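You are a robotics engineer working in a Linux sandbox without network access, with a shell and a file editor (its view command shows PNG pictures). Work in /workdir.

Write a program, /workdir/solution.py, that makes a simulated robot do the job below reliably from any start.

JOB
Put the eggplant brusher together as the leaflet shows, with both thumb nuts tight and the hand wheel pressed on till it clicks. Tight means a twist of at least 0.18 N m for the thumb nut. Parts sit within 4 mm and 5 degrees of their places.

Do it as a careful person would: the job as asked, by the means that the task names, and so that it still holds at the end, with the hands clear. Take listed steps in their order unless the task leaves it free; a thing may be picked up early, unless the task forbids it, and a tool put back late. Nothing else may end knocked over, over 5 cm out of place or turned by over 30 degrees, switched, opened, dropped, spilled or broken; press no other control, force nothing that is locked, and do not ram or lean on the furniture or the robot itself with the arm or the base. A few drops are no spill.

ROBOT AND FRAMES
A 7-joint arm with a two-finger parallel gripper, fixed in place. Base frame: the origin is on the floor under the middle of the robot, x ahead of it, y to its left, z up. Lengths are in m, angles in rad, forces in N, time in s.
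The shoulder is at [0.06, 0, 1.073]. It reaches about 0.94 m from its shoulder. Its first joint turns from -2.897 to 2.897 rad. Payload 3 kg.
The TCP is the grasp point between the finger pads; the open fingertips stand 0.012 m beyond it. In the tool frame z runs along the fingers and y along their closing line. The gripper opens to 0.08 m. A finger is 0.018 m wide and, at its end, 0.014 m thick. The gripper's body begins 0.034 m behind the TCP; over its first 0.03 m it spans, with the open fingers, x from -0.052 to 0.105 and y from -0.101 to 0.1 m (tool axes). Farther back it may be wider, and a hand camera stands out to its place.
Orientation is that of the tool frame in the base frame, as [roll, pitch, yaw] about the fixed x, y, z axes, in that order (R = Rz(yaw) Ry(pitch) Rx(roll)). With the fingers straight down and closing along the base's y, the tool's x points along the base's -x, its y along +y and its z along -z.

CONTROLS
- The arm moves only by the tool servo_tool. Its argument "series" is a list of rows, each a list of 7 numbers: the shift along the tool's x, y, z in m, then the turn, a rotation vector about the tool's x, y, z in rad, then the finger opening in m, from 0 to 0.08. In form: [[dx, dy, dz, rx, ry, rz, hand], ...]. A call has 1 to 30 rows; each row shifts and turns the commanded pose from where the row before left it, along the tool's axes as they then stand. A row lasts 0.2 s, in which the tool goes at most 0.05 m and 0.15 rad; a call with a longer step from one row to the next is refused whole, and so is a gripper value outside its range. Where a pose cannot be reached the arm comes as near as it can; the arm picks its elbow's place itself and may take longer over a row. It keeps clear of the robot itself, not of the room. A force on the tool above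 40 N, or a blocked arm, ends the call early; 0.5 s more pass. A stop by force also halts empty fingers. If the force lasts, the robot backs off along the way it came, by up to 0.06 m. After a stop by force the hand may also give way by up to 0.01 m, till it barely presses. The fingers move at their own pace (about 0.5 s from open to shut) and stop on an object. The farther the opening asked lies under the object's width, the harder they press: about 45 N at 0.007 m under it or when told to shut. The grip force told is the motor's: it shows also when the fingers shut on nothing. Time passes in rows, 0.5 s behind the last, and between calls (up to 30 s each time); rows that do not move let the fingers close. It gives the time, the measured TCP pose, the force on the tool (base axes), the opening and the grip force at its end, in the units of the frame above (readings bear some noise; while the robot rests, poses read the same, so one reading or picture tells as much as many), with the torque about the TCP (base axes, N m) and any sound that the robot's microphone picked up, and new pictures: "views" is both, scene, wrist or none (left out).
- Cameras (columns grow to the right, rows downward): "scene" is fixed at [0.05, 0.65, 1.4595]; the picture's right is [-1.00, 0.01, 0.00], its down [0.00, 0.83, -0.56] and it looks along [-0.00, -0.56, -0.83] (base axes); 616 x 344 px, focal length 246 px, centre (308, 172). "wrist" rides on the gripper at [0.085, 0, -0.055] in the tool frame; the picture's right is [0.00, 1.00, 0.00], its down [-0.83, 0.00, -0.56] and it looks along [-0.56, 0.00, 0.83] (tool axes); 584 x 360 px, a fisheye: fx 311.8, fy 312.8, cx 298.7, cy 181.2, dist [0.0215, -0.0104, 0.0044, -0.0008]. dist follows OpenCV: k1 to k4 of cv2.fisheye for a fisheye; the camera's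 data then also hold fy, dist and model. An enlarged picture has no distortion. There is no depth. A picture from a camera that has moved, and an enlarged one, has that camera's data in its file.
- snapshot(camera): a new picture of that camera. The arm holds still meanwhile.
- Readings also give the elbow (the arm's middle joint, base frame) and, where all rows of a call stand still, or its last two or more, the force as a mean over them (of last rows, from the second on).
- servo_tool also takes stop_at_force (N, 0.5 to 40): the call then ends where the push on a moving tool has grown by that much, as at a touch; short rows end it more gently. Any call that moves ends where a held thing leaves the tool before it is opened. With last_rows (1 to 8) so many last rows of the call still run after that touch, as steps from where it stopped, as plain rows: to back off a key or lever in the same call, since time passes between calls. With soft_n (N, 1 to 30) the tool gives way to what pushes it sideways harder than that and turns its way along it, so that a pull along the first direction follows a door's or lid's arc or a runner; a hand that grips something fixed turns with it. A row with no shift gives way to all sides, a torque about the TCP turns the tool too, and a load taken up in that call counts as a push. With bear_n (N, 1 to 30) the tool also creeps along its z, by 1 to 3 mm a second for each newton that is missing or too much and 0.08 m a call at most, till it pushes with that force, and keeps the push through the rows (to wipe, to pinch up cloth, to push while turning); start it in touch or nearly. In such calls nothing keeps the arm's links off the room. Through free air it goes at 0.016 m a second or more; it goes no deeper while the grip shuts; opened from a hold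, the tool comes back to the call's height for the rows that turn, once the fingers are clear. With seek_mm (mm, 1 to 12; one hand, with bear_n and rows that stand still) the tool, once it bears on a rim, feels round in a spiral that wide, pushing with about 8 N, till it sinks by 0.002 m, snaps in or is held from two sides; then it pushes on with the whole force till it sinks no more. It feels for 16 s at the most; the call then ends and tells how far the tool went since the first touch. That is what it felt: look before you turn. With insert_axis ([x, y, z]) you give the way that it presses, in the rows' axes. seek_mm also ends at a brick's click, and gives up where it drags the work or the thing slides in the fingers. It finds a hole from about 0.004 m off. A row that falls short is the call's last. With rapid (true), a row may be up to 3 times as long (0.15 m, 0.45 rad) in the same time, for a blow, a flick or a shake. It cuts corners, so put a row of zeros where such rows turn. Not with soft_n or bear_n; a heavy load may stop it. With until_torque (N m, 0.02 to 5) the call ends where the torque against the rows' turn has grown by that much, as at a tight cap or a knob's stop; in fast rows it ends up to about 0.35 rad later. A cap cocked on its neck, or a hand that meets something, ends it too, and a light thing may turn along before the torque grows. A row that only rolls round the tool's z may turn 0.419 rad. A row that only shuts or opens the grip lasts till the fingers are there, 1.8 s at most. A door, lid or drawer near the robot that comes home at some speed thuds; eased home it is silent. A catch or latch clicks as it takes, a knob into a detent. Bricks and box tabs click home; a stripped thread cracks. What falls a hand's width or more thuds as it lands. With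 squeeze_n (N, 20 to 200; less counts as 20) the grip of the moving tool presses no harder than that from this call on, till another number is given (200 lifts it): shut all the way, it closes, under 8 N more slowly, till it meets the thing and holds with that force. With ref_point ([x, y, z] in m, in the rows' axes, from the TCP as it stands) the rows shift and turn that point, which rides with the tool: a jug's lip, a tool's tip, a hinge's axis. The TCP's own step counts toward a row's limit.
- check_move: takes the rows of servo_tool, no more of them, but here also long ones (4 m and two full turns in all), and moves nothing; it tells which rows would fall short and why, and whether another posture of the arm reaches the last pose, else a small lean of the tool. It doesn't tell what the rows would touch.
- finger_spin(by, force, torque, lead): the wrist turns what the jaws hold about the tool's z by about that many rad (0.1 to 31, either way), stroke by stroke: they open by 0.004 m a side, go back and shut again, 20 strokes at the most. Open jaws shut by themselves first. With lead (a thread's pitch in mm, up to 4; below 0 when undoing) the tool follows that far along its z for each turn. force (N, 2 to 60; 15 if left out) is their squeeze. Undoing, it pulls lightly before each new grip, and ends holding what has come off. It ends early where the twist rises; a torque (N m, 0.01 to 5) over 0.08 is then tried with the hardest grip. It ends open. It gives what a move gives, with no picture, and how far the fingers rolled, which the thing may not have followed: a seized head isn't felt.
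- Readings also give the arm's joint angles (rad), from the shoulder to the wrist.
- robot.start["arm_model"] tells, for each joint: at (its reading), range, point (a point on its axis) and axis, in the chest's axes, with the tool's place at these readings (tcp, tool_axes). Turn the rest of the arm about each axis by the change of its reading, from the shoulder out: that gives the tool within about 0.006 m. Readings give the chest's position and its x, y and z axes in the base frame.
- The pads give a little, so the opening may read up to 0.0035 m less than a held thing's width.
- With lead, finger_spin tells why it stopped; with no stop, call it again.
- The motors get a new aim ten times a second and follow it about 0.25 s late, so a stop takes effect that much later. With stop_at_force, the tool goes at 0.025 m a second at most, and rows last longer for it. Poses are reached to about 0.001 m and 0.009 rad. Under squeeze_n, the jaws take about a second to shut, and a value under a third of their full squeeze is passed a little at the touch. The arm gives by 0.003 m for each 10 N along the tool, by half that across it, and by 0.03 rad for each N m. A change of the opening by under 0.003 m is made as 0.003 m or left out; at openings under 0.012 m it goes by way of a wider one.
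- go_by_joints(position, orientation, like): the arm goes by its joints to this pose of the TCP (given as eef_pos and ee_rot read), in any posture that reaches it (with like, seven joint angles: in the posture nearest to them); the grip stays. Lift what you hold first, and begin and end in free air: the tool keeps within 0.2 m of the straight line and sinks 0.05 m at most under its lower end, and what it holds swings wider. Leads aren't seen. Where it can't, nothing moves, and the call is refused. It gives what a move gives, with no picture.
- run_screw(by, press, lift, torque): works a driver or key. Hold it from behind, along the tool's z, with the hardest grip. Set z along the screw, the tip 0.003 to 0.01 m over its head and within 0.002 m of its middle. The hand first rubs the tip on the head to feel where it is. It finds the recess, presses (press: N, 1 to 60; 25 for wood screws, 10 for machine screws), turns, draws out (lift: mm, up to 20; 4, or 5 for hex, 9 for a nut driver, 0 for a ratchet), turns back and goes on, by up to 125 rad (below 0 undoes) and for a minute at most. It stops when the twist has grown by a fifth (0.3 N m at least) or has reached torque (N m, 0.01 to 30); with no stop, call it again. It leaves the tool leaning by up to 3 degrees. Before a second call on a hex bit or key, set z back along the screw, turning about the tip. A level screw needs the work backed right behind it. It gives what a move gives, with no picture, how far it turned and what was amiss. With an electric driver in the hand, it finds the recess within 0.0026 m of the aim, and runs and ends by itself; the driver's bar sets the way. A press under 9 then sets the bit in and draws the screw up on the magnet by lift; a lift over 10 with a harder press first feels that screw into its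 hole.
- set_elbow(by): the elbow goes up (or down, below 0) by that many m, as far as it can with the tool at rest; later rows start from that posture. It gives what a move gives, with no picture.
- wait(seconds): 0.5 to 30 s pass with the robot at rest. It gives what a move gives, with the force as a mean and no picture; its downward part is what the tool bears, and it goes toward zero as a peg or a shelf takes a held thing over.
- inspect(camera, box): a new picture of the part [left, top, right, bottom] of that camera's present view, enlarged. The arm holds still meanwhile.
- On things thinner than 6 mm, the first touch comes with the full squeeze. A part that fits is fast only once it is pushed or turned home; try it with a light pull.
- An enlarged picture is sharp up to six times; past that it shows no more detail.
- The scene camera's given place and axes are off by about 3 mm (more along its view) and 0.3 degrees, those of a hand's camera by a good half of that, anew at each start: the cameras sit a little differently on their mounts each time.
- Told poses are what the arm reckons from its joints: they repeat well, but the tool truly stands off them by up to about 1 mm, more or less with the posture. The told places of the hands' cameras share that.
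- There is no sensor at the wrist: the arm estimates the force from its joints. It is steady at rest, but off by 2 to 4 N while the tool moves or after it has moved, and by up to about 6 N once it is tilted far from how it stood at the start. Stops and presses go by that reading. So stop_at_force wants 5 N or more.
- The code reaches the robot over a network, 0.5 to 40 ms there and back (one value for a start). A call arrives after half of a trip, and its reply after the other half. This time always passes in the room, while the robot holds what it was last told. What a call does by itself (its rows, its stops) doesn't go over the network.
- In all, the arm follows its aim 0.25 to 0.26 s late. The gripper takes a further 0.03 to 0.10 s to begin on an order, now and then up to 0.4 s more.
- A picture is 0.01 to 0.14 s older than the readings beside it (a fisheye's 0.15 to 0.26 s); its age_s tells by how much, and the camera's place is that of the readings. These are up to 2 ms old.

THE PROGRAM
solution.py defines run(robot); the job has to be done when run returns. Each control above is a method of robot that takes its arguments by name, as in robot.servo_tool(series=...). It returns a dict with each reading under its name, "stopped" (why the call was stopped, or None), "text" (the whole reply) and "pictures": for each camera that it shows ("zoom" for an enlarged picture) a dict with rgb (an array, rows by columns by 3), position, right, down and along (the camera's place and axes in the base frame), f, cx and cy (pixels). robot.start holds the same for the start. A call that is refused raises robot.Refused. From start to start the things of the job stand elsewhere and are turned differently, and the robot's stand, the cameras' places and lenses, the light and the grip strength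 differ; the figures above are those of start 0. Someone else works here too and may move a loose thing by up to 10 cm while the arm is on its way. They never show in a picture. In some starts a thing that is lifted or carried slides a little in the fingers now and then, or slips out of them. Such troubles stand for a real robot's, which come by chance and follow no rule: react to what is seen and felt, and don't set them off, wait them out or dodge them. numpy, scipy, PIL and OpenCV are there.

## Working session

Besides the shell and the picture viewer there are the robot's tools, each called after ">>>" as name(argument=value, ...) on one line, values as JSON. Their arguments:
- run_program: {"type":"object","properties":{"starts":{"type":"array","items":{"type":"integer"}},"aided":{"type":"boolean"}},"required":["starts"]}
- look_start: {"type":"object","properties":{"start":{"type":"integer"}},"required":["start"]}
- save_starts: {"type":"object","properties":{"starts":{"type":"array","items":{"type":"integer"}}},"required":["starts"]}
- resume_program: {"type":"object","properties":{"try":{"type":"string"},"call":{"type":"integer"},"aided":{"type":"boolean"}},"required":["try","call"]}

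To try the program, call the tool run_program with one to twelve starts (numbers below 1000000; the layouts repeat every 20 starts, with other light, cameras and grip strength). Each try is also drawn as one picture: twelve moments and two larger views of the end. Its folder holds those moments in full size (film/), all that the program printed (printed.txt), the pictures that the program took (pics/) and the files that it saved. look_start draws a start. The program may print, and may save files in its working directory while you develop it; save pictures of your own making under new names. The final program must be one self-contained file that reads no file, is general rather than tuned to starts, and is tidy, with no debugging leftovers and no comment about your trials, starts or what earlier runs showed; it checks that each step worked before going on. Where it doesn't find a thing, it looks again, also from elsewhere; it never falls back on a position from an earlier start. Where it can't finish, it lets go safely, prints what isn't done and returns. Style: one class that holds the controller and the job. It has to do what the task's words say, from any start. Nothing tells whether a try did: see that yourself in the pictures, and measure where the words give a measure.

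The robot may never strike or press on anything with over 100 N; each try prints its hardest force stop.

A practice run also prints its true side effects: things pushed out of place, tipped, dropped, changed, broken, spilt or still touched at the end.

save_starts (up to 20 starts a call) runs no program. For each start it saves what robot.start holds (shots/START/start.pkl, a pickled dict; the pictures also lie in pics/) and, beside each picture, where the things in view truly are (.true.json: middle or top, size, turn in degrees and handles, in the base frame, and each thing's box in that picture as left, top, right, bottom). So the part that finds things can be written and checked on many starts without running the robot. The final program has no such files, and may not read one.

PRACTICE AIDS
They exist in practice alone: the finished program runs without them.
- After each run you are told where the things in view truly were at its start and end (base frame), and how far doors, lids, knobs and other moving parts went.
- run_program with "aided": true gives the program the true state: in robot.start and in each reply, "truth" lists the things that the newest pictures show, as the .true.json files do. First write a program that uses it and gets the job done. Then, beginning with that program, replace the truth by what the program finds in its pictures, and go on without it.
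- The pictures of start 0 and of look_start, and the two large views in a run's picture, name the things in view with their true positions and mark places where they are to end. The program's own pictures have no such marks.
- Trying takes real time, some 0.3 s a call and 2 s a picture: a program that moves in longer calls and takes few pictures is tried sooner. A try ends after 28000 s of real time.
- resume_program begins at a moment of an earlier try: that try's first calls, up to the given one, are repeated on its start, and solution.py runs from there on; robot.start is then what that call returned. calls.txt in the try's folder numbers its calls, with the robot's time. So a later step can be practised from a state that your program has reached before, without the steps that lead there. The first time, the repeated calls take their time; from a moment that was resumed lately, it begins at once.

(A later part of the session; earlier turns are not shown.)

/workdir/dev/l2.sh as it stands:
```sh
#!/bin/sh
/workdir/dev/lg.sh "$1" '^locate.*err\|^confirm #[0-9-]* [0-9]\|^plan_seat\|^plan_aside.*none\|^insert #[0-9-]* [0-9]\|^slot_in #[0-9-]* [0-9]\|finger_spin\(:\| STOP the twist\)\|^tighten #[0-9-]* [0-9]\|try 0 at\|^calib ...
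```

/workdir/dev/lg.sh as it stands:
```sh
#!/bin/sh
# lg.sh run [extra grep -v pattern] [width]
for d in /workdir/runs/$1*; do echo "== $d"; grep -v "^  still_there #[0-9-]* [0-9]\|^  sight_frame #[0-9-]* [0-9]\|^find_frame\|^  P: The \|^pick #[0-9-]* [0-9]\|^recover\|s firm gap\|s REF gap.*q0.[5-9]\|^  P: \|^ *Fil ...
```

>>> run_program(starts=[300,302,303,306,307,308,309,313,316,325,334,335], aided=true)

```text
start 300: the program ran to its end; ended at 915 s after 391 calls; force stops 0; side effects: none; picture: runs/042_start300/film.png
truly, at the start (base frame, m): brusher frame middle [0.619, 0.464, 0.791], turned -39.0 degrees; dirt pan middle [0.76, 0.333, 0.751], turned -47.0 degrees; drive brush middle [0.412, 0.652, 0.769], turned -38.0 degrees; short brush middle [0.456, 0.598, 0.769], turned -38.0 degrees; bearing keeper middle [0.379, 0.475, 0.75], turned -150.0 degrees; bearing keeper middle [0.446, 0.394, 0.758], turned 15.0 degrees; splash guard middle [0.579, 0.31, 0.79], turned -48.0 degrees; thumb nut middle [0.477, 0.246, 0.748], turned 149.0 degrees; thumb nut middle [0.543, 0.3, 0.756], turned -164.0 degrees; hand wheel middle [0.625, 0.207, 0.775], turned -138.0 degrees; seed packet middle [0.255, 0.614, 0.749], turned -41.0 degrees; brown mailer right front ear middle [0.1, 0.695, 0.741], turned to -0.0 degrees (shut 90.0, open 0.0); brown mailer right inner wall middle [0.211, 0.694, 0.741], turned to -0.0 degrees (shut 90.0, open 0.0)
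truly, at the end (base frame, m): brusher frame middle [0.618, 0.463, 0.791], turned -39.0 degrees; dirt pan middle [0.619, 0.464, 0.761], turned 141.0 degrees; drive brush middle [0.612, 0.432, 0.801], turned -129.0 degrees; short brush middle [0.636, 0.486, 0.801], turned -129.0 degrees; bearing keeper middle [0.686, 0.409, 0.817], turned -38.0 degrees; bearing keeper middle [0.551, 0.517, 0.817], turned 141.0 degrees; splash guard middle [0.576, 0.379, 0.772], turned -47.0 degrees; thumb nut middle [0.686, 0.409, 0.835], turned -50.0 degrees; thumb nut middle [0.551, 0.517, 0.835], turned -5.0 degrees; hand wheel middle [0.691, 0.368, 0.801], turned -129.0 degrees; fittings board middle [0.539, 0.304, 0.752], turned -47.0 degrees; brusher leaflet middle [0.796, 0.642, 0.873], turned -35.0 degrees; roller rest middle [0.429, 0.619, 0.747], turned -38.0 degrees
truly, parts that move: brown mailer right front ear turns from 90 (shut) to 0 (open) degrees: -0 at the start, -0 to -0 on the way, -0 at the end; brown mailer right inner wall turns from 90 (shut) to 0 (open) degrees: -0 at the start, -0 to -0 on the way, -0 at the end; brown mailer right wall top turns from 90 (shut) to 0 (open) degrees: -0 at the start, -0 to -0 on the way, -0 at the end; brown mailer right back ear turns from 90 (shut) to 0 (open) degrees: 0 at the start, 0 to 0 on the way, 0 at the end; brown mailer right outer wall turns from 90 (shut) to 0 (open) degrees: -0 at the start, -0 to -0 on the way, -0 at the end

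  File "solution.py", line 2123, in _nm
    _pickle.dump(d,open('state_%d.pkl'%s.robot.n,'wb')); raise _Done()
                                                         ^^^^^^^^^^^^^
<run_path>._Done

start 302: the program ran to its end; ended at 901 s after 405 calls; force stops 0; side effects: none; picture: runs/042_start302/film.png
truly, at the start (base frame, m): brusher frame middle [0.538, 0.329, 0.791], turned -42.0 degrees; dirt pan middle [0.682, 0.2, 0.751], turned 22.0 degrees; drive brush middle [0.335, 0.477, 0.769], turned -45.0 degrees; short brush middle [0.372, 0.418, 0.769], turned -45.0 degrees; bearing keeper middle [0.258, 0.328, 0.75], turned -133.0 degrees; bearing keeper middle [0.464, 0.247, 0.75], turned -130.0 degrees; splash guard middle [0.499, 0.16, 0.79], turned -45.0 degrees; thumb nut middle [0.355, 0.151, 0.748], turned 43.0 degrees; thumb nut middle [0.585, 0.006, 0.748], turned 81.0 degrees; hand wheel middle [0.551, 0.059, 0.775], turned -135.0 degrees; seed packet middle [0.185, 0.473, 0.749], turned -41.0 degrees; roller rest middle [0.347, 0.442, 0.747], turned -45.0 degrees; seed packet middle [0.276, 0.565, 0.749], turned -48.0 degrees; brown mailer right inner wall middle [0.141, 0.552, 0.741], turned to -0.0 degrees (shut 90.0, open 0.0); brown mailer right wall top middle [0.117, 0.576, 0.741], turned to -0.0 degrees (shut 90.0, open 0.0); brown mailer right outer wall middle [0.093, 0.6, 0.741], turned to -0.0 degrees (shut 90.0, open 0.0)
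truly, at the end (base frame, m): brusher frame middle [0.537, 0.329, 0.791], turned -42.0 degrees; dirt pan middle [0.538, 0.329, 0.761], turned 138.0 degrees; drive brush middle [0.529, 0.298, 0.801], turned -132.0 degrees; short brush middle [0.557, 0.35, 0.801], turned 48.0 degrees; bearing keeper middle [0.602, 0.271, 0.817], turned 138.0 degrees; bearing keeper middle [0.472, 0.387, 0.817], turned 138.0 degrees; splash guard middle [0.509, 0.205, 0.761], turned -47.0 degrees; thumb nut middle [0.473, 0.387, 0.835], turned -165.0 degrees; thumb nut middle [0.602, 0.27, 0.835], turned 87.0 degrees; hand wheel middle [0.604, 0.229, 0.801], turned -132.0 degrees; fittings board middle [0.462, 0.153, 0.752], turned -45.0 degrees; roller rest middle [0.347, 0.442, 0.747], turned -45.0 degrees; brusher leaflet middle [0.654, 0.581, 0.873], turned -38.0 degrees
truly, parts that move: brown mailer right inner wall turns from 90 (shut) to 0 (open) degrees: -0 at the start, -0 to -0 on the way, -0 at the end; brown mailer right wall top turns from 90 (shut) to 0 (open) degrees: -0 at the start, -0 to -0 on the way, -0 at the end; brown mailer right outer wall turns from 90 (shut) to 0 (open) degrees: -0 at the start, -0 to -0 on the way, -0 at the end

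  File "solution.py", line 2123, in _nm
    _pickle.dump(d,open('state_%d.pkl'%s.robot.n,'wb')); raise _Done()
                                                         ^^^^^^^^^^^^^
<run_path>._Done

start 303: the program ran to its end; ended at 1214 s after 562 calls; force stops 0; side effects: none; picture: runs/042_start303/film.png
truly, at the start (base frame, m): brusher frame middle [0.619, 0.47, 0.791], turned -138.0 degrees; dirt pan middle [0.733, 0.365, 0.751], turned -132.0 degrees; drive brush middle [0.402, 0.678, 0.769], turned -33.0 degrees; short brush middle [0.45, 0.628, 0.769], turned -33.0 degrees; bearing keeper middle [0.392, 0.426, 0.758], turned -20.0 degrees; bearing keeper middle [0.331, 0.531, 0.75], turned 30.0 degrees; splash guard middle [0.533, 0.338, 0.79], turned -49.0 degrees; thumb nut middle [0.562, 0.568, 0.748], turned -136.0 degrees; thumb nut middle [0.51, 0.249, 0.756], turned -177.0 degrees; hand wheel middle [0.578, 0.234, 0.775], turned -139.0 degrees; seed packet middle [0.22, 0.65, 0.749], turned -41.0 degrees; brown mailer right front ear middle [0.065, 0.73, 0.741], turned to -0.0 degrees (shut 90.0, open 0.0); brown mailer right inner wall middle [0.176, 0.729, 0.741], turned to -0.0 degrees (shut 90.0, open 0.0); brown mailer right wall top middle [0.153, 0.752, 0.741], turned to -0.0 degrees (shut 90.0, open 0.0); brown mailer right outer wall middle [0.129, 0.776, 0.741], turned to -0.0 degrees (shut 90.0, open 0.0)
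truly, at the end (base frame, m): brusher frame middle [0.615, 0.514, 0.791], turned -135.0 degrees; dirt pan middle [0.616, 0.513, 0.761], turned 45.0 degrees; drive brush middle [0.584, 0.524, 0.801], turned 135.0 degrees; short brush middle [0.636, 0.493, 0.801], turned 135.0 degrees; bearing keeper middle [0.677, 0.575, 0.817], turned -135.0 degrees; bearing keeper middle [0.553, 0.453, 0.817], turned -132.0 degrees; splash guard middle [0.556, 0.376, 0.757], turned -41.0 degrees; thumb nut middle [0.676, 0.575, 0.835], turned 135.0 degrees; thumb nut middle [0.553, 0.452, 0.835], turned -119.0 degrees; hand wheel middle [0.512, 0.452, 0.801], turned 135.0 degrees; fittings board middle [0.495, 0.335, 0.752], turned -48.0 degrees; brusher leaflet middle [0.735, 0.685, 0.873], turned -49.0 degrees; roller rest middle [0.421, 0.647, 0.747], turned -33.0 degrees
truly, parts that move: brown mailer right front ear turns from 90 (shut) to 0 (open) degrees: -0 at the start, -0 to -0 on the way, -0 at the end; brown mailer right inner wall turns from 90 (shut) to 0 (open) degrees: -0 at the start, -0 to -0 on the way, -0 at the end; brown mailer right wall top turns from 90 (shut) to 0 (open) degrees: -0 at the start, -0 to -0 on the way, -0 at the end; brown mailer right outer wall turns from 90 (shut) to 0 (open) degrees: -0 at the start, -0 to -0 on the way, -0 at the end; brown mailer right back ear turns from 90 (shut) to 0 (open) degrees: 0 at the start, 0 to 0 on the way, 0 at the end

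  File "solution.py", line 2123, in _nm
    _pickle.dump(d,open('state_%d.pkl'%s.robot.n,'wb')); raise _Done()
                                                         ^^^^^^^^^^^^^
<run_path>._Done

start 306: the program ran to its end; ended at 1143 s after 500 calls; force stops 0; side effects: none; picture: runs/042_start306/film.png
truly, at the start (base frame, m): brusher frame middle [0.434, -0.549, 0.791], turned -134.0 degrees; dirt pan middle [0.278, -0.684, 0.751], turned -49.0 degrees; drive brush middle [0.536, -0.355, 0.769], turned -136.0 degrees; short brush middle [0.476, -0.391, 0.769], turned -136.0 degrees; bearing keeper middle [0.228, -0.386, 0.758], turned 141.0 degrees; bearing keeper middle [0.536, -0.271, 0.75], turned -135.0 degrees; splash guard middle [0.205, -0.486, 0.79], turned -135.0 degrees; thumb nut middle [0.406, -0.252, 0.748], turned 129.0 degrees; thumb nut middle [0.22, -0.554, 0.748], turned 31.0 degrees; hand wheel middle [0.104, -0.538, 0.775], turned 135.0 degrees; fittings board middle [0.199, -0.449, 0.752], turned -135.0 degrees
truly, at the end (base frame, m): brusher frame middle [0.434, -0.548, 0.791], turned -134.0 degrees; dirt pan middle [0.434, -0.547, 0.761], turned -134.0 degrees; drive brush middle [0.404, -0.538, 0.801], turned 136.0 degrees; short brush middle [0.456, -0.569, 0.801], turned -44.0 degrees; bearing keeper middle [0.495, -0.486, 0.817], turned -134.0 degrees; bearing keeper middle [0.373, -0.611, 0.817], turned -134.0 degrees; splash guard middle [0.313, -0.487, 0.76], turned -162.0 degrees; thumb nut middle [0.374, -0.611, 0.835], turned -173.0 degrees; thumb nut middle [0.495, -0.486, 0.835], turned 51.0 degrees; hand wheel middle [0.333, -0.611, 0.801], turned 136.0 degrees; fittings board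 middle [0.199, -0.449, 0.752], turned -135.0 degrees; brusher leaflet middle [0.572, -0.696, 0.873], turned -132.0 degrees; roller rest middle [0.5, -0.367, 0.747], turned -136.0 degrees
truly, parts that move: brown mailer right inner wall turns from 90 (shut) to 0 (open) degrees: -0 at the start, -0 to -0 on the way, -0 at the end; brown mailer right wall top turns from 90 (shut) to 0 (open) degrees: -0 at the start, -0 to -0 on the way, -0 at the end; brown mailer right outer wall turns from 90 (shut) to 0 (open) degrees: -0 at the start, -0 to -0 on the way, -0 at the end; brown mailer right front ear turns from 90 (shut) to 0 (open) degrees: -0 at the start, -0 to -0 on the way, -0 at the end

  File "solution.py", line 2123, in _nm
    _pickle.dump(d,open('state_%d.pkl'%s.robot.n,'wb')); raise _Done()
                                                         ^^^^^^^^^^^^^
<run_path>._Done

start 307: the program ran to its end; ended at 965 s after 416 calls; force stops 0; side effects: none; picture: runs/042_start307/film.png
truly, at the start (base frame, m): brusher frame middle [0.706, -0.111, 0.791], turned -85.0 degrees; dirt pan middle [0.736, -0.292, 0.751], turned -164.0 degrees; drive brush middle [0.711, 0.125, 0.769], turned -107.0 degrees; short brush middle [0.677, 0.064, 0.769], turned -107.0 degrees; bearing keeper middle [0.514, 0.077, 0.75], turned 13.0 degrees; bearing keeper middle [0.579, -0.079, 0.758], turned 1.0 degrees; splash guard middle [0.589, -0.213, 0.79], turned -89.0 degrees; thumb nut middle [0.458, -0.139, 0.748], turned 20.0 degrees; thumb nut middle [0.475, -0.256, 0.748], turned 67.0 degrees; hand wheel middle [0.556, -0.322, 0.775], turned -179.0 degrees; seed packet middle [0.565, 0.254, 0.749], turned -86.0 degrees; roller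 rest middle [0.687, 0.097, 0.747], turned -107.0 degrees; fittings board middle [0.557, -0.192, 0.752], turned -89.0 degrees
truly, at the end (base frame, m): brusher frame middle [0.706, -0.111, 0.791], turned -85.0 degrees; dirt pan middle [0.706, -0.11, 0.761], turned -86.0 degrees; drive brush middle [0.678, -0.127, 0.801], turned -175.0 degrees; short brush middle [0.735, -0.108, 0.801], turned 5.0 degrees; bearing keeper middle [0.713, -0.197, 0.817], turned 94.0 degrees; bearing keeper middle [0.699, -0.024, 0.817], turned 95.0 degrees; splash guard middle [0.624, -0.175, 0.78], turned -90.0 degrees; thumb nut middle [0.713, -0.197, 0.835], turned 139.0 degrees; thumb nut middle [0.699, -0.024, 0.835], turned 28.0 degrees; hand wheel middle [0.686, -0.229, 0.801], turned -175.0 degrees; fittings board middle [0.557, -0.192, 0.752], turned -89.0 degrees; brusher leaflet middle [0.941, -0.027, 0.873], turned -90.0 degrees; roller rest middle [0.687, 0.097, 0.747], turned -107.0 degrees
truly, parts that move: brown mailer right inner wall turns from 90 (shut) to 0 (open) degrees: -0 at the start, -0 to -0 on the way, -0 at the end; brown mailer right wall top turns from 90 (shut) to 0 (open) degrees: -0 at the start, -0 to -0 on the way, -0 at the end; brown mailer right back ear turns from 90 (shut) to 0 (open) degrees: 0 at the start, 0 to 0 on the way, 0 at the end; brown mailer right front ear turns from 90 (shut) to 0 (open) degrees: -0 at the start, -0 to -0 on the way, -0 at the end

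  File "solution.py", line 2123, in _nm
    _pickle.dump(d,open('state_%d.pkl'%s.robot.n,'wb')); raise _Done()
                                                         ^^^^^^^^^^^^^
<run_path>._Done

start 308: the program ran to its end; ended at 1106 s after 503 calls; force stops 0; side effects: none; picture: runs/042_start308/film.png
truly, at the start (base frame, m): brusher frame middle [0.605, 0.487, 0.791], turned -51.0 degrees; dirt pan middle [0.754, 0.364, 0.751], turned 56.0 degrees; drive brush middle [0.431, 0.673, 0.769], turned -43.0 degrees; short brush middle [0.471, 0.616, 0.769], turned -43.0 degrees; bearing keeper middle [0.517, 0.239, 0.754], turned 80.0 degrees; bearing keeper middle [0.346, 0.546, 0.75], turned 22.0 degrees; splash guard middle [0.576, 0.284, 0.79], turned -47.0 degrees; thumb nut middle [0.592, 0.341, 0.748], turned 29.0 degrees; thumb nut middle [0.354, 0.37, 0.748], turned -127.0 degrees; hand wheel middle [0.624, 0.181, 0.775], turned -137.0 degrees; fittings board middle [0.538, 0.279, 0.752], turned -47.0 degrees
truly, at the end (base frame, m): brusher frame middle [0.609, 0.501, 0.791], turned -55.0 degrees; dirt pan middle [0.609, 0.501, 0.761], turned -55.0 degrees; drive brush middle [0.593, 0.473, 0.801], turned -145.0 degrees; short brush middle [0.633, 0.517, 0.801], turned -145.0 degrees; bearing keeper middle [0.56, 0.572, 0.817], turned 125.0 degrees; bearing keeper middle [0.658, 0.43, 0.817], turned -56.0 degrees; splash guard middle [0.581, 0.28, 0.79], turned -47.0 degrees; thumb nut middle [0.56, 0.573, 0.835], turned 27.0 degrees; thumb nut middle [0.658, 0.43, 0.835], turned -111.0 degrees; hand wheel middle [0.651, 0.39, 0.801], turned -145.0 degrees; fittings board middle [0.538, 0.279, 0.752], turned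 -47.0 degrees
truly, parts that move: brown mailer right inner wall turns from 90 (shut) to 0 (open) degrees: -0 at the start, -0 to -0 on the way, -0 at the end; brown mailer right wall top turns from 90 (shut) to 0 (open) degrees: -0 at the start, -0 to -0 on the way, -0 at the end; brown mailer right back ear turns from 90 (shut) to 0 (open) degrees: 0 at the start, 0 to 0 on the way, 0 at the end; brown mailer right outer wall turns from 90 (shut) to 0 (open) degrees: -0 at the start, -0 to -0 on the way, -0 at the end; brown mailer right front ear turns from 90 (shut) to 0 (open) degrees: -0 at the start, -0 to -0 on the way, -0 at the end

  File "solution.py", line 2123, in _nm
    _pickle.dump(d,open('state_%d.pkl'%s.robot.n,'wb')); raise _Done()
                                                         ^^^^^^^^^^^^^
<run_path>._Done

start 309: the program ran to its end; ended at 938 s after 423 calls; force stops 0; side effects: none; picture: runs/042_start309/film.png
truly, at the start (base frame, m): brusher frame middle [0.591, 0.4, 0.791], turned 126.0 degrees; dirt pan middle [0.737, 0.248, 0.751], turned 47.0 degrees; drive brush middle [0.421, 0.548, 0.769], turned -41.0 degrees; short brush middle [0.462, 0.492, 0.769], turned -41.0 degrees; bearing keeper middle [0.447, 0.292, 0.758], turned 46.0 degrees; bearing keeper middle [0.483, 0.329, 0.758], turned 46.0 degrees; splash guard middle [0.585, 0.241, 0.79], turned -44.0 degrees; thumb nut middle [0.321, 0.381, 0.748], turned 144.0 degrees; thumb nut middle [0.591, 0.181, 0.756], turned 172.0 degrees; hand wheel middle [0.638, 0.141, 0.775], turned -134.0 degrees; fittings board middle [0.547, 0.234, 0.752], turned -44.0 degrees
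truly, at the end (base frame, m): brusher frame middle [0.591, 0.4, 0.791], turned 127.0 degrees; dirt pan middle [0.592, 0.4, 0.761], turned 127.0 degrees; drive brush middle [0.605, 0.429, 0.801], turned 37.0 degrees; short brush middle [0.568, 0.383, 0.801], turned 37.0 degrees; bearing keeper middle [0.539, 0.469, 0.817], turned 126.0 degrees; bearing keeper middle [0.644, 0.33, 0.817], turned 127.0 degrees; splash guard middle [0.554, 0.266, 0.773], turned -44.0 degrees; thumb nut middle [0.539, 0.47, 0.835], turned -97.0 degrees; thumb nut middle [0.643, 0.33, 0.835], turned 132.0 degrees; hand wheel middle [0.545, 0.51, 0.801], turned 37.0 degrees; fittings board middle [0.547, 0.234, 0.752], turned -44.0 degrees; roller rest middle [0.436, 0.515, 0.747], turned -41.0 degrees
truly, parts that move: brown mailer right inner wall turns from 90 (shut) to 0 (open) degrees: -0 at the start, -0 to -0 on the way, -0 at the end; brown mailer right wall top turns from 90 (shut) to 0 (open) degrees: -0 at the start, -0 to -0 on the way, -0 at the end; brown mailer right outer wall turns from 90 (shut) to 0 (open) degrees: -0 at the start, -0 to -0 on the way, -0 at the end

  File "solution.py", line 2123, in _nm
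    _pickle.dump(d,open('state_%d.pkl'%s.robot.n,'wb')); raise _Done()
                                                         ^^^^^^^^^^^^^
<run_path>._Done

start 313: the program ran to its end; ended at 981 s after 431 calls; force stops 0; side effects: none; picture: runs/042_start313/film.png
truly, at the start (base frame, m): brusher frame middle [0.623, 0.424, 0.791], turned -49.0 degrees; dirt pan middle [0.806, 0.333, 0.751], turned 22.0 degrees; drive brush middle [0.433, 0.592, 0.769], turned -52.0 degrees; short brush middle [0.463, 0.529, 0.769], turned -52.0 degrees; bearing keeper middle [0.375, 0.41, 0.75], turned -112.0 degrees; bearing keeper middle [0.498, 0.336, 0.758], turned 62.0 degrees; splash guard middle [0.606, 0.275, 0.79], turned -47.0 degrees; thumb nut middle [0.556, 0.191, 0.748], turned 41.0 degrees; thumb nut middle [0.408, 0.32, 0.748], turned 12.0 degrees; hand wheel middle [0.654, 0.172, 0.775], turned -137.0 degrees; fittings board middle [0.569, 0.271, 0.752], turned -47.0 degrees
truly, at the end (base frame, m): brusher frame middle [0.623, 0.423, 0.791], turned -49.0 degrees; dirt pan middle [0.623, 0.423, 0.761], turned 132.0 degrees; drive brush middle [0.61, 0.393, 0.801], turned -139.0 degrees; short brush middle [0.645, 0.443, 0.801], turned 41.0 degrees; bearing keeper middle [0.68, 0.358, 0.817], turned -49.0 degrees; bearing keeper middle [0.565, 0.489, 0.817], turned 131.0 degrees; splash guard middle [0.621, 0.239, 0.787], turned -81.0 degrees; thumb nut middle [0.68, 0.358, 0.835], turned -164.0 degrees; thumb nut middle [0.565, 0.489, 0.835], turned 169.0 degrees; hand wheel middle [0.677, 0.317, 0.801], turned -139.0 degrees; fittings board middle [0.569, 0.266, 0.752], turned -48.0 degrees
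truly, parts that move: brown mailer right inner wall turns from 90 (shut) to 0 (open) degrees: -0 at the start, -0 to -0 on the way, -0 at the end; brown mailer right wall top turns from 90 (shut) to 0 (open) degrees: -0 at the start, -0 to -0 on the way, -0 at the end; brown mailer right outer wall turns from 90 (shut) to 0 (open) degrees: -0 at the start, -0 to -0 on the way, -0 at the end

  File "solution.py", line 2123, in _nm
    _pickle.dump(d,open('state_%d.pkl'%s.robot.n,'wb')); raise _Done()
                                                         ^^^^^^^^^^^^^
<run_path>._Done

start 316: the program ran to its end; ended at 949 s after 451 calls; force stops 0; side effects: none; picture: runs/042_start316/film.png
truly, at the start (base frame, m): brusher frame middle [0.583, 0.45, 0.791], turned -56.0 degrees; dirt pan middle [0.719, 0.293, 0.751], turned 146.0 degrees; drive brush middle [0.377, 0.623, 0.769], turned -40.0 degrees; short brush middle [0.42, 0.568, 0.769], turned -40.0 degrees; bearing keeper middle [0.409, 0.243, 0.75], turned 40.0 degrees; bearing keeper middle [0.407, 0.361, 0.758], turned -138.0 degrees; splash guard middle [0.535, 0.266, 0.79], turned -45.0 degrees; thumb nut middle [0.286, 0.426, 0.748], turned -151.0 degrees; thumb nut middle [0.666, 0.197, 0.748], turned -113.0 degrees; hand wheel middle [0.586, 0.165, 0.775], turned -135.0 degrees; fittings board middle [0.497, 0.26, 0.752], turned -45.0 degrees
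truly, at the end (base frame, m): brusher frame middle [0.583, 0.45, 0.791], turned -56.0 degrees; dirt pan middle [0.583, 0.451, 0.761], turned -57.0 degrees; drive brush middle [0.567, 0.422, 0.801], turned -147.0 degrees; short brush middle [0.607, 0.467, 0.801], turned 34.0 degrees; bearing keeper middle [0.535, 0.522, 0.817], turned -57.0 degrees; bearing keeper middle [0.632, 0.378, 0.817], turned -57.0 degrees; splash guard middle [0.562, 0.304, 0.772], turned -45.0 degrees; thumb nut middle [0.535, 0.523, 0.835], turned 2.0 degrees; thumb nut middle [0.631, 0.378, 0.835], turned -101.0 degrees; hand wheel middle [0.623, 0.337, 0.801], turned -147.0 degrees; fittings board middle [0.497, 0.259, 0.752], turned -45.0 degrees; brusher leaflet middle [0.652, 0.68, 0.873], turned -45.0 degrees
truly, parts that move: brown mailer right inner wall turns from 90 (shut) to 0 (open) degrees: -0 at the start, -0 to -0 on the way, -0 at the end; brown mailer right wall top turns from 90 (shut) to 0 (open) degrees: -0 at the start, -0 to -0 on the way, -0 at the end; brown mailer right back ear turns from 90 (shut) to 0 (open) degrees: 0 at the start, 0 to 0 on the way, 0 at the end

  File "solution.py", line 2123, in _nm
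    _pickle.dump(d,open('state_%d.pkl'%s.robot.n,'wb')); raise _Done()
                                                         ^^^^^^^^^^^^^
<run_path>._Done

start 325: the program ran to its end; ended at 943 s after 438 calls; force stops 0; side effects: none; picture: runs/042_start325/film.png
truly, at the start (base frame, m): brusher frame middle [0.639, 0.369, 0.791], turned -50.0 degrees; dirt pan middle [0.78, 0.231, 0.751], turned 148.0 degrees; drive brush middle [0.451, 0.511, 0.769], turned -38.0 degrees; short brush middle [0.495, 0.456, 0.769], turned -38.0 degrees; bearing keeper middle [0.385, 0.33, 0.75], turned -88.0 degrees; bearing keeper middle [0.533, 0.332, 0.749], turned -117.0 degrees; splash guard middle [0.605, 0.195, 0.79], turned -45.0 degrees; thumb nut middle [0.566, 0.085, 0.748], turned -140.0 degrees; thumb nut middle [0.703, 0.052, 0.748], turned 55.0 degrees; hand wheel middle [0.657, 0.094, 0.775], turned -135.0 degrees; seed packet middle [0.291, 0.508, 0.749], turned -41.0 degrees; brown mailer right inner wall middle [0.247, 0.588, 0.741], turned to -0.0 degrees (shut 90.0, open 0.0); seed packet middle [0.383, 0.6, 0.749], turned -48.0 degrees; roller rest middle [0.468, 0.478, 0.747], turned -38.0 degrees; brown mailer right wall top middle [0.223, 0.611, 0.741], turned to -0.0 degrees (shut 90.0, open 0.0); brown mailer right front ear middle [0.135, 0.589, 0.741], turned to -0.0 degrees (shut 90.0, open 0.0)
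truly, at the end (base frame, m): brusher frame middle [0.688, 0.354, 0.791], turned -51.0 degrees; dirt pan middle [0.687, 0.354, 0.761], turned -52.0 degrees; drive brush middle [0.674, 0.325, 0.801], turned -142.0 degrees; short brush middle [0.71, 0.371, 0.801], turned -141.0 degrees; bearing keeper middle [0.742, 0.287, 0.817], turned -53.0 degrees; bearing keeper middle [0.634, 0.422, 0.817], turned -52.0 degrees; splash guard middle [0.61, 0.288, 0.758], turned -58.0 degrees; thumb nut middle [0.633, 0.422, 0.835], turned -3.0 degrees; thumb nut middle [0.742, 0.286, 0.835], turned -155.0 degrees; hand wheel middle [0.737, 0.245, 0.801], turned -142.0 degrees; fittings board middle [0.565, 0.186, 0.752], turned -46.0 degrees; roller rest middle [0.468, 0.477, 0.747], turned -38.0 degrees; brusher leaflet middle [0.763, 0.595, 0.873], turned -55.0 degrees
truly, parts that move: brown mailer right inner wall turns from 90 (shut) to 0 (open) degrees: -0 at the start, -0 to -0 on the way, -0 at the end; brown mailer right wall top turns from 90 (shut) to 0 (open) degrees: -0 at the start, -0 to -0 on the way, -0 at the end; brown mailer right front ear turns from 90 (shut) to 0 (open) degrees: -0 at the start, -0 to -0 on the way, -0 at the end; brown mailer right outer wall turns from 90 (shut) to 0 (open) degrees: -0 at the start, -0 to -0 on the way, -0 at the end

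  File "solution.py", line 2123, in _nm
    _pickle.dump(d,open('state_%d.pkl'%s.robot.n,'wb')); raise _Done()
                                                         ^^^^^^^^^^^^^
<run_path>._Done

start 334: the program ran to its end; ended at 1069 s after 499 calls; force stops 4, the hardest at 40 N; side effects: none; picture: runs/042_start334/film.png
truly, at the start (base frame, m): brusher frame middle [0.579, 0.355, 0.791], turned -132.0 degrees; dirt pan middle [0.698, 0.218, 0.751], turned -119.0 degrees; drive brush middle [0.382, 0.5, 0.769], turned -33.0 degrees; short brush middle [0.431, 0.45, 0.769], turned -33.0 degrees; bearing keeper middle [0.365, 0.273, 0.754], turned -129.0 degrees; bearing keeper middle [0.442, 0.286, 0.758], turned 44.0 degrees; splash guard middle [0.541, 0.196, 0.79], turned -46.0 degrees; thumb nut middle [0.42, 0.188, 0.748], turned 27.0 degrees; thumb nut middle [0.471, 0.206, 0.756], turned 131.0 degrees; hand wheel middle [0.591, 0.094, 0.775], turned -136.0 degrees; roller rest middle [0.402, 0.469, 0.747], turned -33.0 degrees; seed packet middle [0.22, 0.508, 0.749], turned -41.0 degrees; seed packet middle [0.312, 0.6, 0.749], turned -48.0 degrees; fittings board middle [0.503, 0.19, 0.752], turned -46.0 degrees; brown mailer right inner wall middle [0.176, 0.588, 0.741], turned to -0.0 degrees (shut 90.0, open 0.0)
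truly, at the end (base frame, m): brusher frame middle [0.617, 0.374, 0.791], turned -132.0 degrees; dirt pan middle [0.616, 0.374, 0.761], turned 48.0 degrees; drive brush middle [0.586, 0.383, 0.801], turned 138.0 degrees; short brush middle [0.638, 0.355, 0.801], turned -42.0 degrees; bearing keeper middle [0.559, 0.309, 0.817], turned -132.0 degrees; bearing keeper middle [0.674, 0.439, 0.817], turned 48.0 degrees; splash guard middle [0.588, 0.246, 0.78], turned -20.0 degrees; thumb nut middle [0.559, 0.309, 0.835], turned 95.0 degrees; thumb nut middle [0.675, 0.439, 0.835], turned -161.0 degrees; hand wheel middle [0.518, 0.307, 0.801], turned 138.0 degrees; fittings board middle [0.503, 0.189, 0.752], turned -46.0 degrees; brusher leaflet middle [0.793, 0.535, 0.873], turned -59.0 degrees; roller rest middle [0.403, 0.468, 0.747], turned -33.0 degrees
truly, parts that move: brown mailer right inner wall turns from 90 (shut) to 0 (open) degrees: -0 at the start, -0 to -0 on the way, -0 at the end; brown mailer right wall top turns from 90 (shut) to 0 (open) degrees: -0 at the start, -0 to -0 on the way, -0 at the end; brown mailer right outer wall turns from 90 (shut) to 0 (open) degrees: -0 at the start, -0 to -0 on the way, -0 at the end

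  File "solution.py", line 2123, in _nm
    _pickle.dump(d,open('state_%d.pkl'%s.robot.n,'wb')); raise _Done()
                                                         ^^^^^^^^^^^^^
<run_path>._Done

start 335: the program ran to its end; ended at 1042 s after 483 calls; force stops 0; side effects: none; picture: runs/042_start335/film.png
truly, at the start (base frame, m): brusher frame middle [0.525, 0.411, 0.791], turned -49.0 degrees; dirt pan middle [0.69, 0.288, 0.751], turned -52.0 degrees; drive brush middle [0.338, 0.556, 0.769], turned -38.0 degrees; short brush middle [0.382, 0.502, 0.769], turned -38.0 degrees; bearing keeper middle [0.404, 0.351, 0.754], turned 29.0 degrees; bearing keeper middle [0.261, 0.414, 0.75], turned -138.0 degrees; splash guard middle [0.499, 0.231, 0.79], turned -45.0 degrees; thumb nut middle [0.606, 0.122, 0.749], turned -95.0 degrees; thumb nut middle [0.435, 0.244, 0.756], turned 169.0 degrees; hand wheel middle [0.551, 0.129, 0.775], turned -135.0 degrees; fittings board middle [0.462, 0.224, 0.752], turned -45.0 degrees
truly, at the end (base frame, m): brusher frame middle [0.525, 0.411, 0.791], turned -49.0 degrees; dirt pan middle [0.525, 0.411, 0.761], turned -50.0 degrees; drive brush middle [0.512, 0.381, 0.801], turned -139.0 degrees; short brush middle [0.548, 0.429, 0.801], turned 41.0 degrees; bearing keeper middle [0.469, 0.477, 0.817], turned 131.0 degrees; bearing keeper middle [0.582, 0.345, 0.817], turned -49.0 degrees; splash guard middle [0.404, 0.318, 0.751], turned -140.0 degrees; thumb nut middle [0.581, 0.345, 0.835], turned 40.0 degrees; thumb nut middle [0.468, 0.477, 0.835], turned -52.0 degrees; hand wheel middle [0.578, 0.304, 0.801], turned -139.0 degrees; fittings board middle [0.462, 0.224, 0.752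], turned -45.0 degrees; roller rest middle [0.355, 0.523, 0.747], turned -38.0 degrees; seed packet middle [0.185, 0.544, 0.749], turned -41.0 degrees
truly, parts that move: light switch rocker turns from -7 (shut) to 7 (open) degrees: 7 at the start, 7 to 7 on the way, 7 at the end; second light switch rocker turns from -7 (shut) to 7 (open) degrees: 7 at the start, 7 to 7 on the way, 7 at the end; brown mailer right inner wall turns from 90 (shut) to 0 (open) degrees: -0 at the start, -0 to -0 on the way, -0 at the end; brown mailer right lid wing turns from 90 (shut) to 0 (open) degrees: 0 at the start, 0 to 0 on the way, 0 at the end; brown mailer lid turns from 90 (shut) to 0 (open) degrees: -0 at the start, -0 to -0 on the way, -0 at the end; brown mailer right wall top turns from 90 (shut) to 0 (open) degrees: -0 at the start, -0 to -0 on the way, -0 at the end; brown mailer right outer wall turns from 90 (shut) to 0 (open) degrees: -0 at the start, -0 to -0 on the way, -0 at the end

  File "solution.py", line 2123, in _nm
    _pickle.dump(d,open('state_%d.pkl'%s.robot.n,'wb')); raise _Done()
                                                         ^^^^^^^^^^^^^
<run_path>._Done
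```

```bash
cd /workdir && ls && cat mk.sh && cat dev/x_drop.py && dev/l2.sh 042 160 | head -120
```

```text
__pycache__
dev
mk.sh
pics
rs.sh
runs
shots
solution.py
start0
v
#!/bin/sh
cd /workdir; cat dev/a_geometry.py dev/b_parts.py dev/c_vision.py dev/d_job.py > dev/src.py
if [ "$1" = final ]; then cp dev/src.py solution.py; else cat dev/src.py dev/hook.py $1 > solution.py; fi
python3 -m py_compile solution.py

# ---- experiment: drop the guard in its first carry
_DROP=[True]; STOP_AFTER=True
_oldcarry=Assembler.carry; _oldcall=Assembler.call
def _carry(s,target):
    if s.held is s.guard and _DROP[0]:
        _DROP[0]=False; rng=np.random.default_rng(int(abs(s.frame.T[0,3])*1e7))
        def call(control,**k):
            if control=='servo_tool':
                n=len(k['series']); i=int(rng.integers(1,max(min(n-1,13),2))); _log('   DROP at row %d of %d'%(i,n))
                k['series']=[r if j<i else r[:6]+[0.011] for j,r in enumerate(k['series'][:i+4])]
                del s.call; _oldcall(s,control,**k); s.aim=s.tool; s.lose_hold()
            return _oldcall(s,control,**k)
        s.call=call
    return _oldcarry(s,target)
Assembler.carry=_carry
_oldnm=Assembler.next_move
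class _Done(Exception): pass
def _nm(s,t,seat):
    if t is s.guard and not _DROP[0] and STOP_AFTER:
        _log('LANDED frame',_fmt(inv(s.frame.T)@t.T),'board',_fmt(inv(s.board.T)@t.T))
        d={k:getattr(s,k) for k in('mount','bench','outline','station','centre','area','gains','camera','arm','chest','shoulder','lens','aim','opening')}
        d['things']=[(t.T,t.seat and t.seat.name,t.home,t.dropped) for t in s.things]; d['leaflet']=s.leaflet.T; d['fixtures']=[f.T for f in s.fixtures]; d['n']=s.robot.n
        _pickle.dump(d,open('state_%d.pkl'%s.robot.n,'wb')); raise _Done()
    return _oldnm(s,t,seat)
Assembler.next_move=_nm
== /workdir/runs/042_start300
 check_hold #243-245 REF gap 25.8 [0.1 0.1 0.8 | 0.3 -0.3 -0.0] q1.00 d57
 #258 servo_tool: the tool went since the first touch: [-0.0001, 0.0, -0.0005]
 check_hold #291-293 SLID gap 24.4 [0.6 0.4 1.0 | -0.1 -0.1 -0.0] q0.93 d68
 DROP at row 8 of 30
--- splash guard try 1 at #374
LANDED frame [15.3 -121.9 0.1 | 4.6 64.2 159.4] board [-30.9 48.1 0.2 | -0.0 -67.2 -167.0]
Traceback (most recent call last):
<run_path>._Done

calls 391 cpu 62
== /workdir/runs/042_start302
plan_drag #149-149 way [-89. 65. 0.] lean 4 cost -18
plan_drag #195-195 way [-74. 82. 0.] lean 0 cost -31
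 check_hold #260-262 REF gap 25.4 [-1.6 0.3 1.4 | 0.1 -0.7 -0.0] q1.00 d60
 DROP at row 3 of 30
--- splash guard try 1 at #388
LANDED frame [59.0 -152.8 27.9 | 5.4 136.8 112.2] board [-5.7 27.2 28.5 | 2.3 138.2 113.3]
Traceback (most recent call last):
<run_path>._Done

calls 405 cpu 72
== /workdir/runs/042_start303
 #4 go_by_joints REFUSED it found no way there; nothing moved
 #5 servo_tool: out of reach, approached as far as the arm can: row 6 (row 6: the arm would meet the robot's body; short by 0.03 m and 0.07 rad)
plan_pull #203-203 leeway 8.3 at [ 87. -59. 70.] move [3.4 8.5 -0.0 | 0.0 0.0 6.0]
plan_pull #230-230 leeway 4.8 at [ 87. -59. 70.] move [17.8 -27.2 0.0 | -0.0 -0.0 -8.3]
plan_aside #257-257 keeper cost 38 lean 0/0 at [ 0. 38. 20.] margin 12.0/8.0
plan_pull #315-315 leeway 8.6 at [-87. 61. 70.] move [-10.2 37.1 0.0 | -0.0 0.0 -16.3]
plan_aside #365-365 nut cost 19 lean 8/8 at [-1. 1. 19.] margin 12.0/8.0
 remeasure #397-397 DENIED nut f-1.00 q0.00 seen 1.00
still_there #395-397 SETBACK the nut has been moved
--- left thumb nut try 1 at #399
locate #399-406 SETBACK the nut is not where it was
--- left thumb nut try 2 at #406
plan_pull #464-464 leeway 10.8 at [87. 61. 70.] move [-51.1 -27.3 -0.0 | -0.0 -0.0 4.7]
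 DROP at row 8 of 18
--- splash guard try 1 at #545
LANDED frame [179.5 59.8 27.0 | 81.9 -77.8 -56.4] board [13.9 31.8 28.1 | 7.6 -138.7 -104.3]
Traceback (most recent call last):
<run_path>._Done

calls 562 cpu 103
== /workdir/runs/042_start306
 check_hold #56-58 SLID gap 1.9 [-0.2 0.1 10.0 | -1.3 -0.0 0.1] q0.91 d9
plan_aside #231-231 nut cost 16 lean 2/8 at [ 0. -1. 19.] margin 12.0/8.0
 check_hold #287-289 REF gap 24.4 [-1.5 0.7 1.7 | 0.0 -1.4 -0.0] q1.00 d67
 #291 servo_tool STOP stopped in row 4: the held thing left the tool; the commanded pose is now the measured one
--- left thumb nut try 1 at #293
plan_aside #310-310 nut cost 366 lean 26/0 at [ 0. 0. -4.] margin 12.0/8.0
 check_hold #321-323 SLID gap 25.2 [-0.7 0.5 -1.0 | 0.2 -0.6 -0.0] q0.88 d74
plan_aside #335-335 nut cost 229 lean 30/45 at [-4. 0. -3.] margin 8.0/8.0
plan_aside #361-361 nut cost 84 lean 41/30 at [-6. 1. 16.] margin 8.0/8.0
 DROP at row 9 of 30
--- splash guard try 1 at #483
LANDED frame [20.8 -167.3 22.5 | 26.5 117.1 105.4] board [-74.1 70.2 23.0 | 25.8 117.5 105.6]
Traceback (most recent call last):
<run_path>._Done

calls 500 cpu 101
== /workdir/runs/042_start307
plan_drag #151-151 way [-8. 80. 0.] lean 0 cost -35
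plan_drag #197-197 way [-25. 76. 0.] lean 0 cost -35
 #238 servo_tool: the tool went since the first touch: [-0.0005, 0.0008, -0.0244]
 #319 servo_tool: the tool went since the first touch: [0.0003, -0.0001, -0.0001]
 DROP at row 7 of 30
--- splash guard try 1 at #393
LANDED frame [56.2 -103.0 -0.6 | 1.9 35.7 171.7] board [-16.8 50.5 0.3 | 0.7 36.5 175.1]
Traceback (most recent call last):
<run_path>._Done

calls 416 cpu 95
== /workdir/runs/042_start308
plan_drag #149-149 way [-80. 89. 0.] lean 0 cost -4
 remeasure #161-161 DENIED keeper f-1.02 q0.00 seen 1.00
still_there #159-161 SETBACK the keeper has been moved
--- right keeper try 1 at #163
plan_drag #163-163 way [-80. 89. 0.] lean 0 cost -4
locate #163-170 SETBACK the keeper is not where it was
--- right keeper try 2 at #170
plan_drag #180-180 way [-74. 82. 0.] lean 0 cost -4
plan_aside #180-180 keeper cost 337 lean 1/0 at [-8. 10. 14.] margin 5.0/8.0
plan_aside #187-187 keeper cost 248 lean 45/45 at [-8. 10. 14.] margin 5.0/8.0
plan_drag #206-206 way [-74. 82. 0.] lean 0 cost -4
 #236 servo_tool: the tool went since the first touch: [-0.0007, 0.0, -0.0231]
```

```bash
cd /workdir && grep 'LANDED\|DROP' runs/042*/log.txt | cut -c1-260
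```

```text
runs/042_start300/log.txt:   DROP at row 8 of 30
runs/042_start300/log.txt:LANDED frame [15.3 -121.9 0.1 | 4.6 64.2 159.4] board [-30.9 48.1 0.2 | -0.0 -67.2 -167.0]
runs/042_start302/log.txt:   DROP at row 3 of 30
runs/042_start302/log.txt:LANDED frame [59.0 -152.8 27.9 | 5.4 136.8 112.2] board [-5.7 27.2 28.5 | 2.3 138.2 113.3]
runs/042_start303/log.txt:   DROP at row 8 of 18
runs/042_start303/log.txt:LANDED frame [179.5 59.8 27.0 | 81.9 -77.8 -56.4] board [13.9 31.8 28.1 | 7.6 -138.7 -104.3]
runs/042_start306/log.txt:   DROP at row 9 of 30
runs/042_start306/log.txt:LANDED frame [20.8 -167.3 22.5 | 26.5 117.1 105.4] board [-74.1 70.2 23.0 | 25.8 117.5 105.6]
runs/042_start307/log.txt:   DROP at row 7 of 30
runs/042_start307/log.txt:LANDED frame [56.2 -103.0 -0.6 | 1.9 35.7 171.7] board [-16.8 50.5 0.3 | 0.7 36.5 175.1]
runs/042_start308/log.txt:   DROP at row 2 of 4
runs/042_start308/log.txt:LANDED frame [167.0 -148.6 7.6 | -0.1 -0.0 -171.4] board [28.8 31.3 8.1 | 0.0 0.0 179.9]
runs/042_start309/log.txt:   DROP at row 3 of 12
runs/042_start309/log.txt:LANDED frame [-91.0 146.4 53.4 | 119.8 9.8 5.2] board [-18.8 -8.7 53.9 | 0.1 155.7 89.6]
runs/042_start313/log.txt:   DROP at row 9 of 30
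runs/042_start313/log.txt:LANDED frame [113.8 -157.3 42.4 | 56.8 102.5 127.2] board [30.6 -13.9 42.9 | 57.3 102.0 126.8]
runs/042_start316/log.txt:   DROP at row 1 of 30
runs/042_start316/log.txt:LANDED frame [115.9 -126.9 -0.1 | 6.4 -62.0 -157.6] board [14.5 48.8 0.2 | 0.2 -65.7 -167.6]
runs/042_start325/log.txt:   DROP at row 12 of 30
runs/042_start325/log.txt:LANDED frame [-1.4 -139.9 0.5 | 5.8 96.3 145.1] board [-51.8 66.0 1.0 | 10.3 93.6 141.1]
runs/042_start334/log.txt:   DROP at row 6 of 18
runs/042_start334/log.txt:LANDED frame [127.4 68.8 -0.6 | 17.0 -11.6 -67.8] board [24.9 88.0 -0.6 | 5.9 -26.0 -152.7]
runs/042_start335/log.txt:   DROP at row 12 of 30
runs/042_start335/log.txt:LANDED frame [-51.0 -152.1 10.1 | 69.9 68.5 68.5] board [-149.8 27.1 10.8 | 71.8 65.3 65.2]
```

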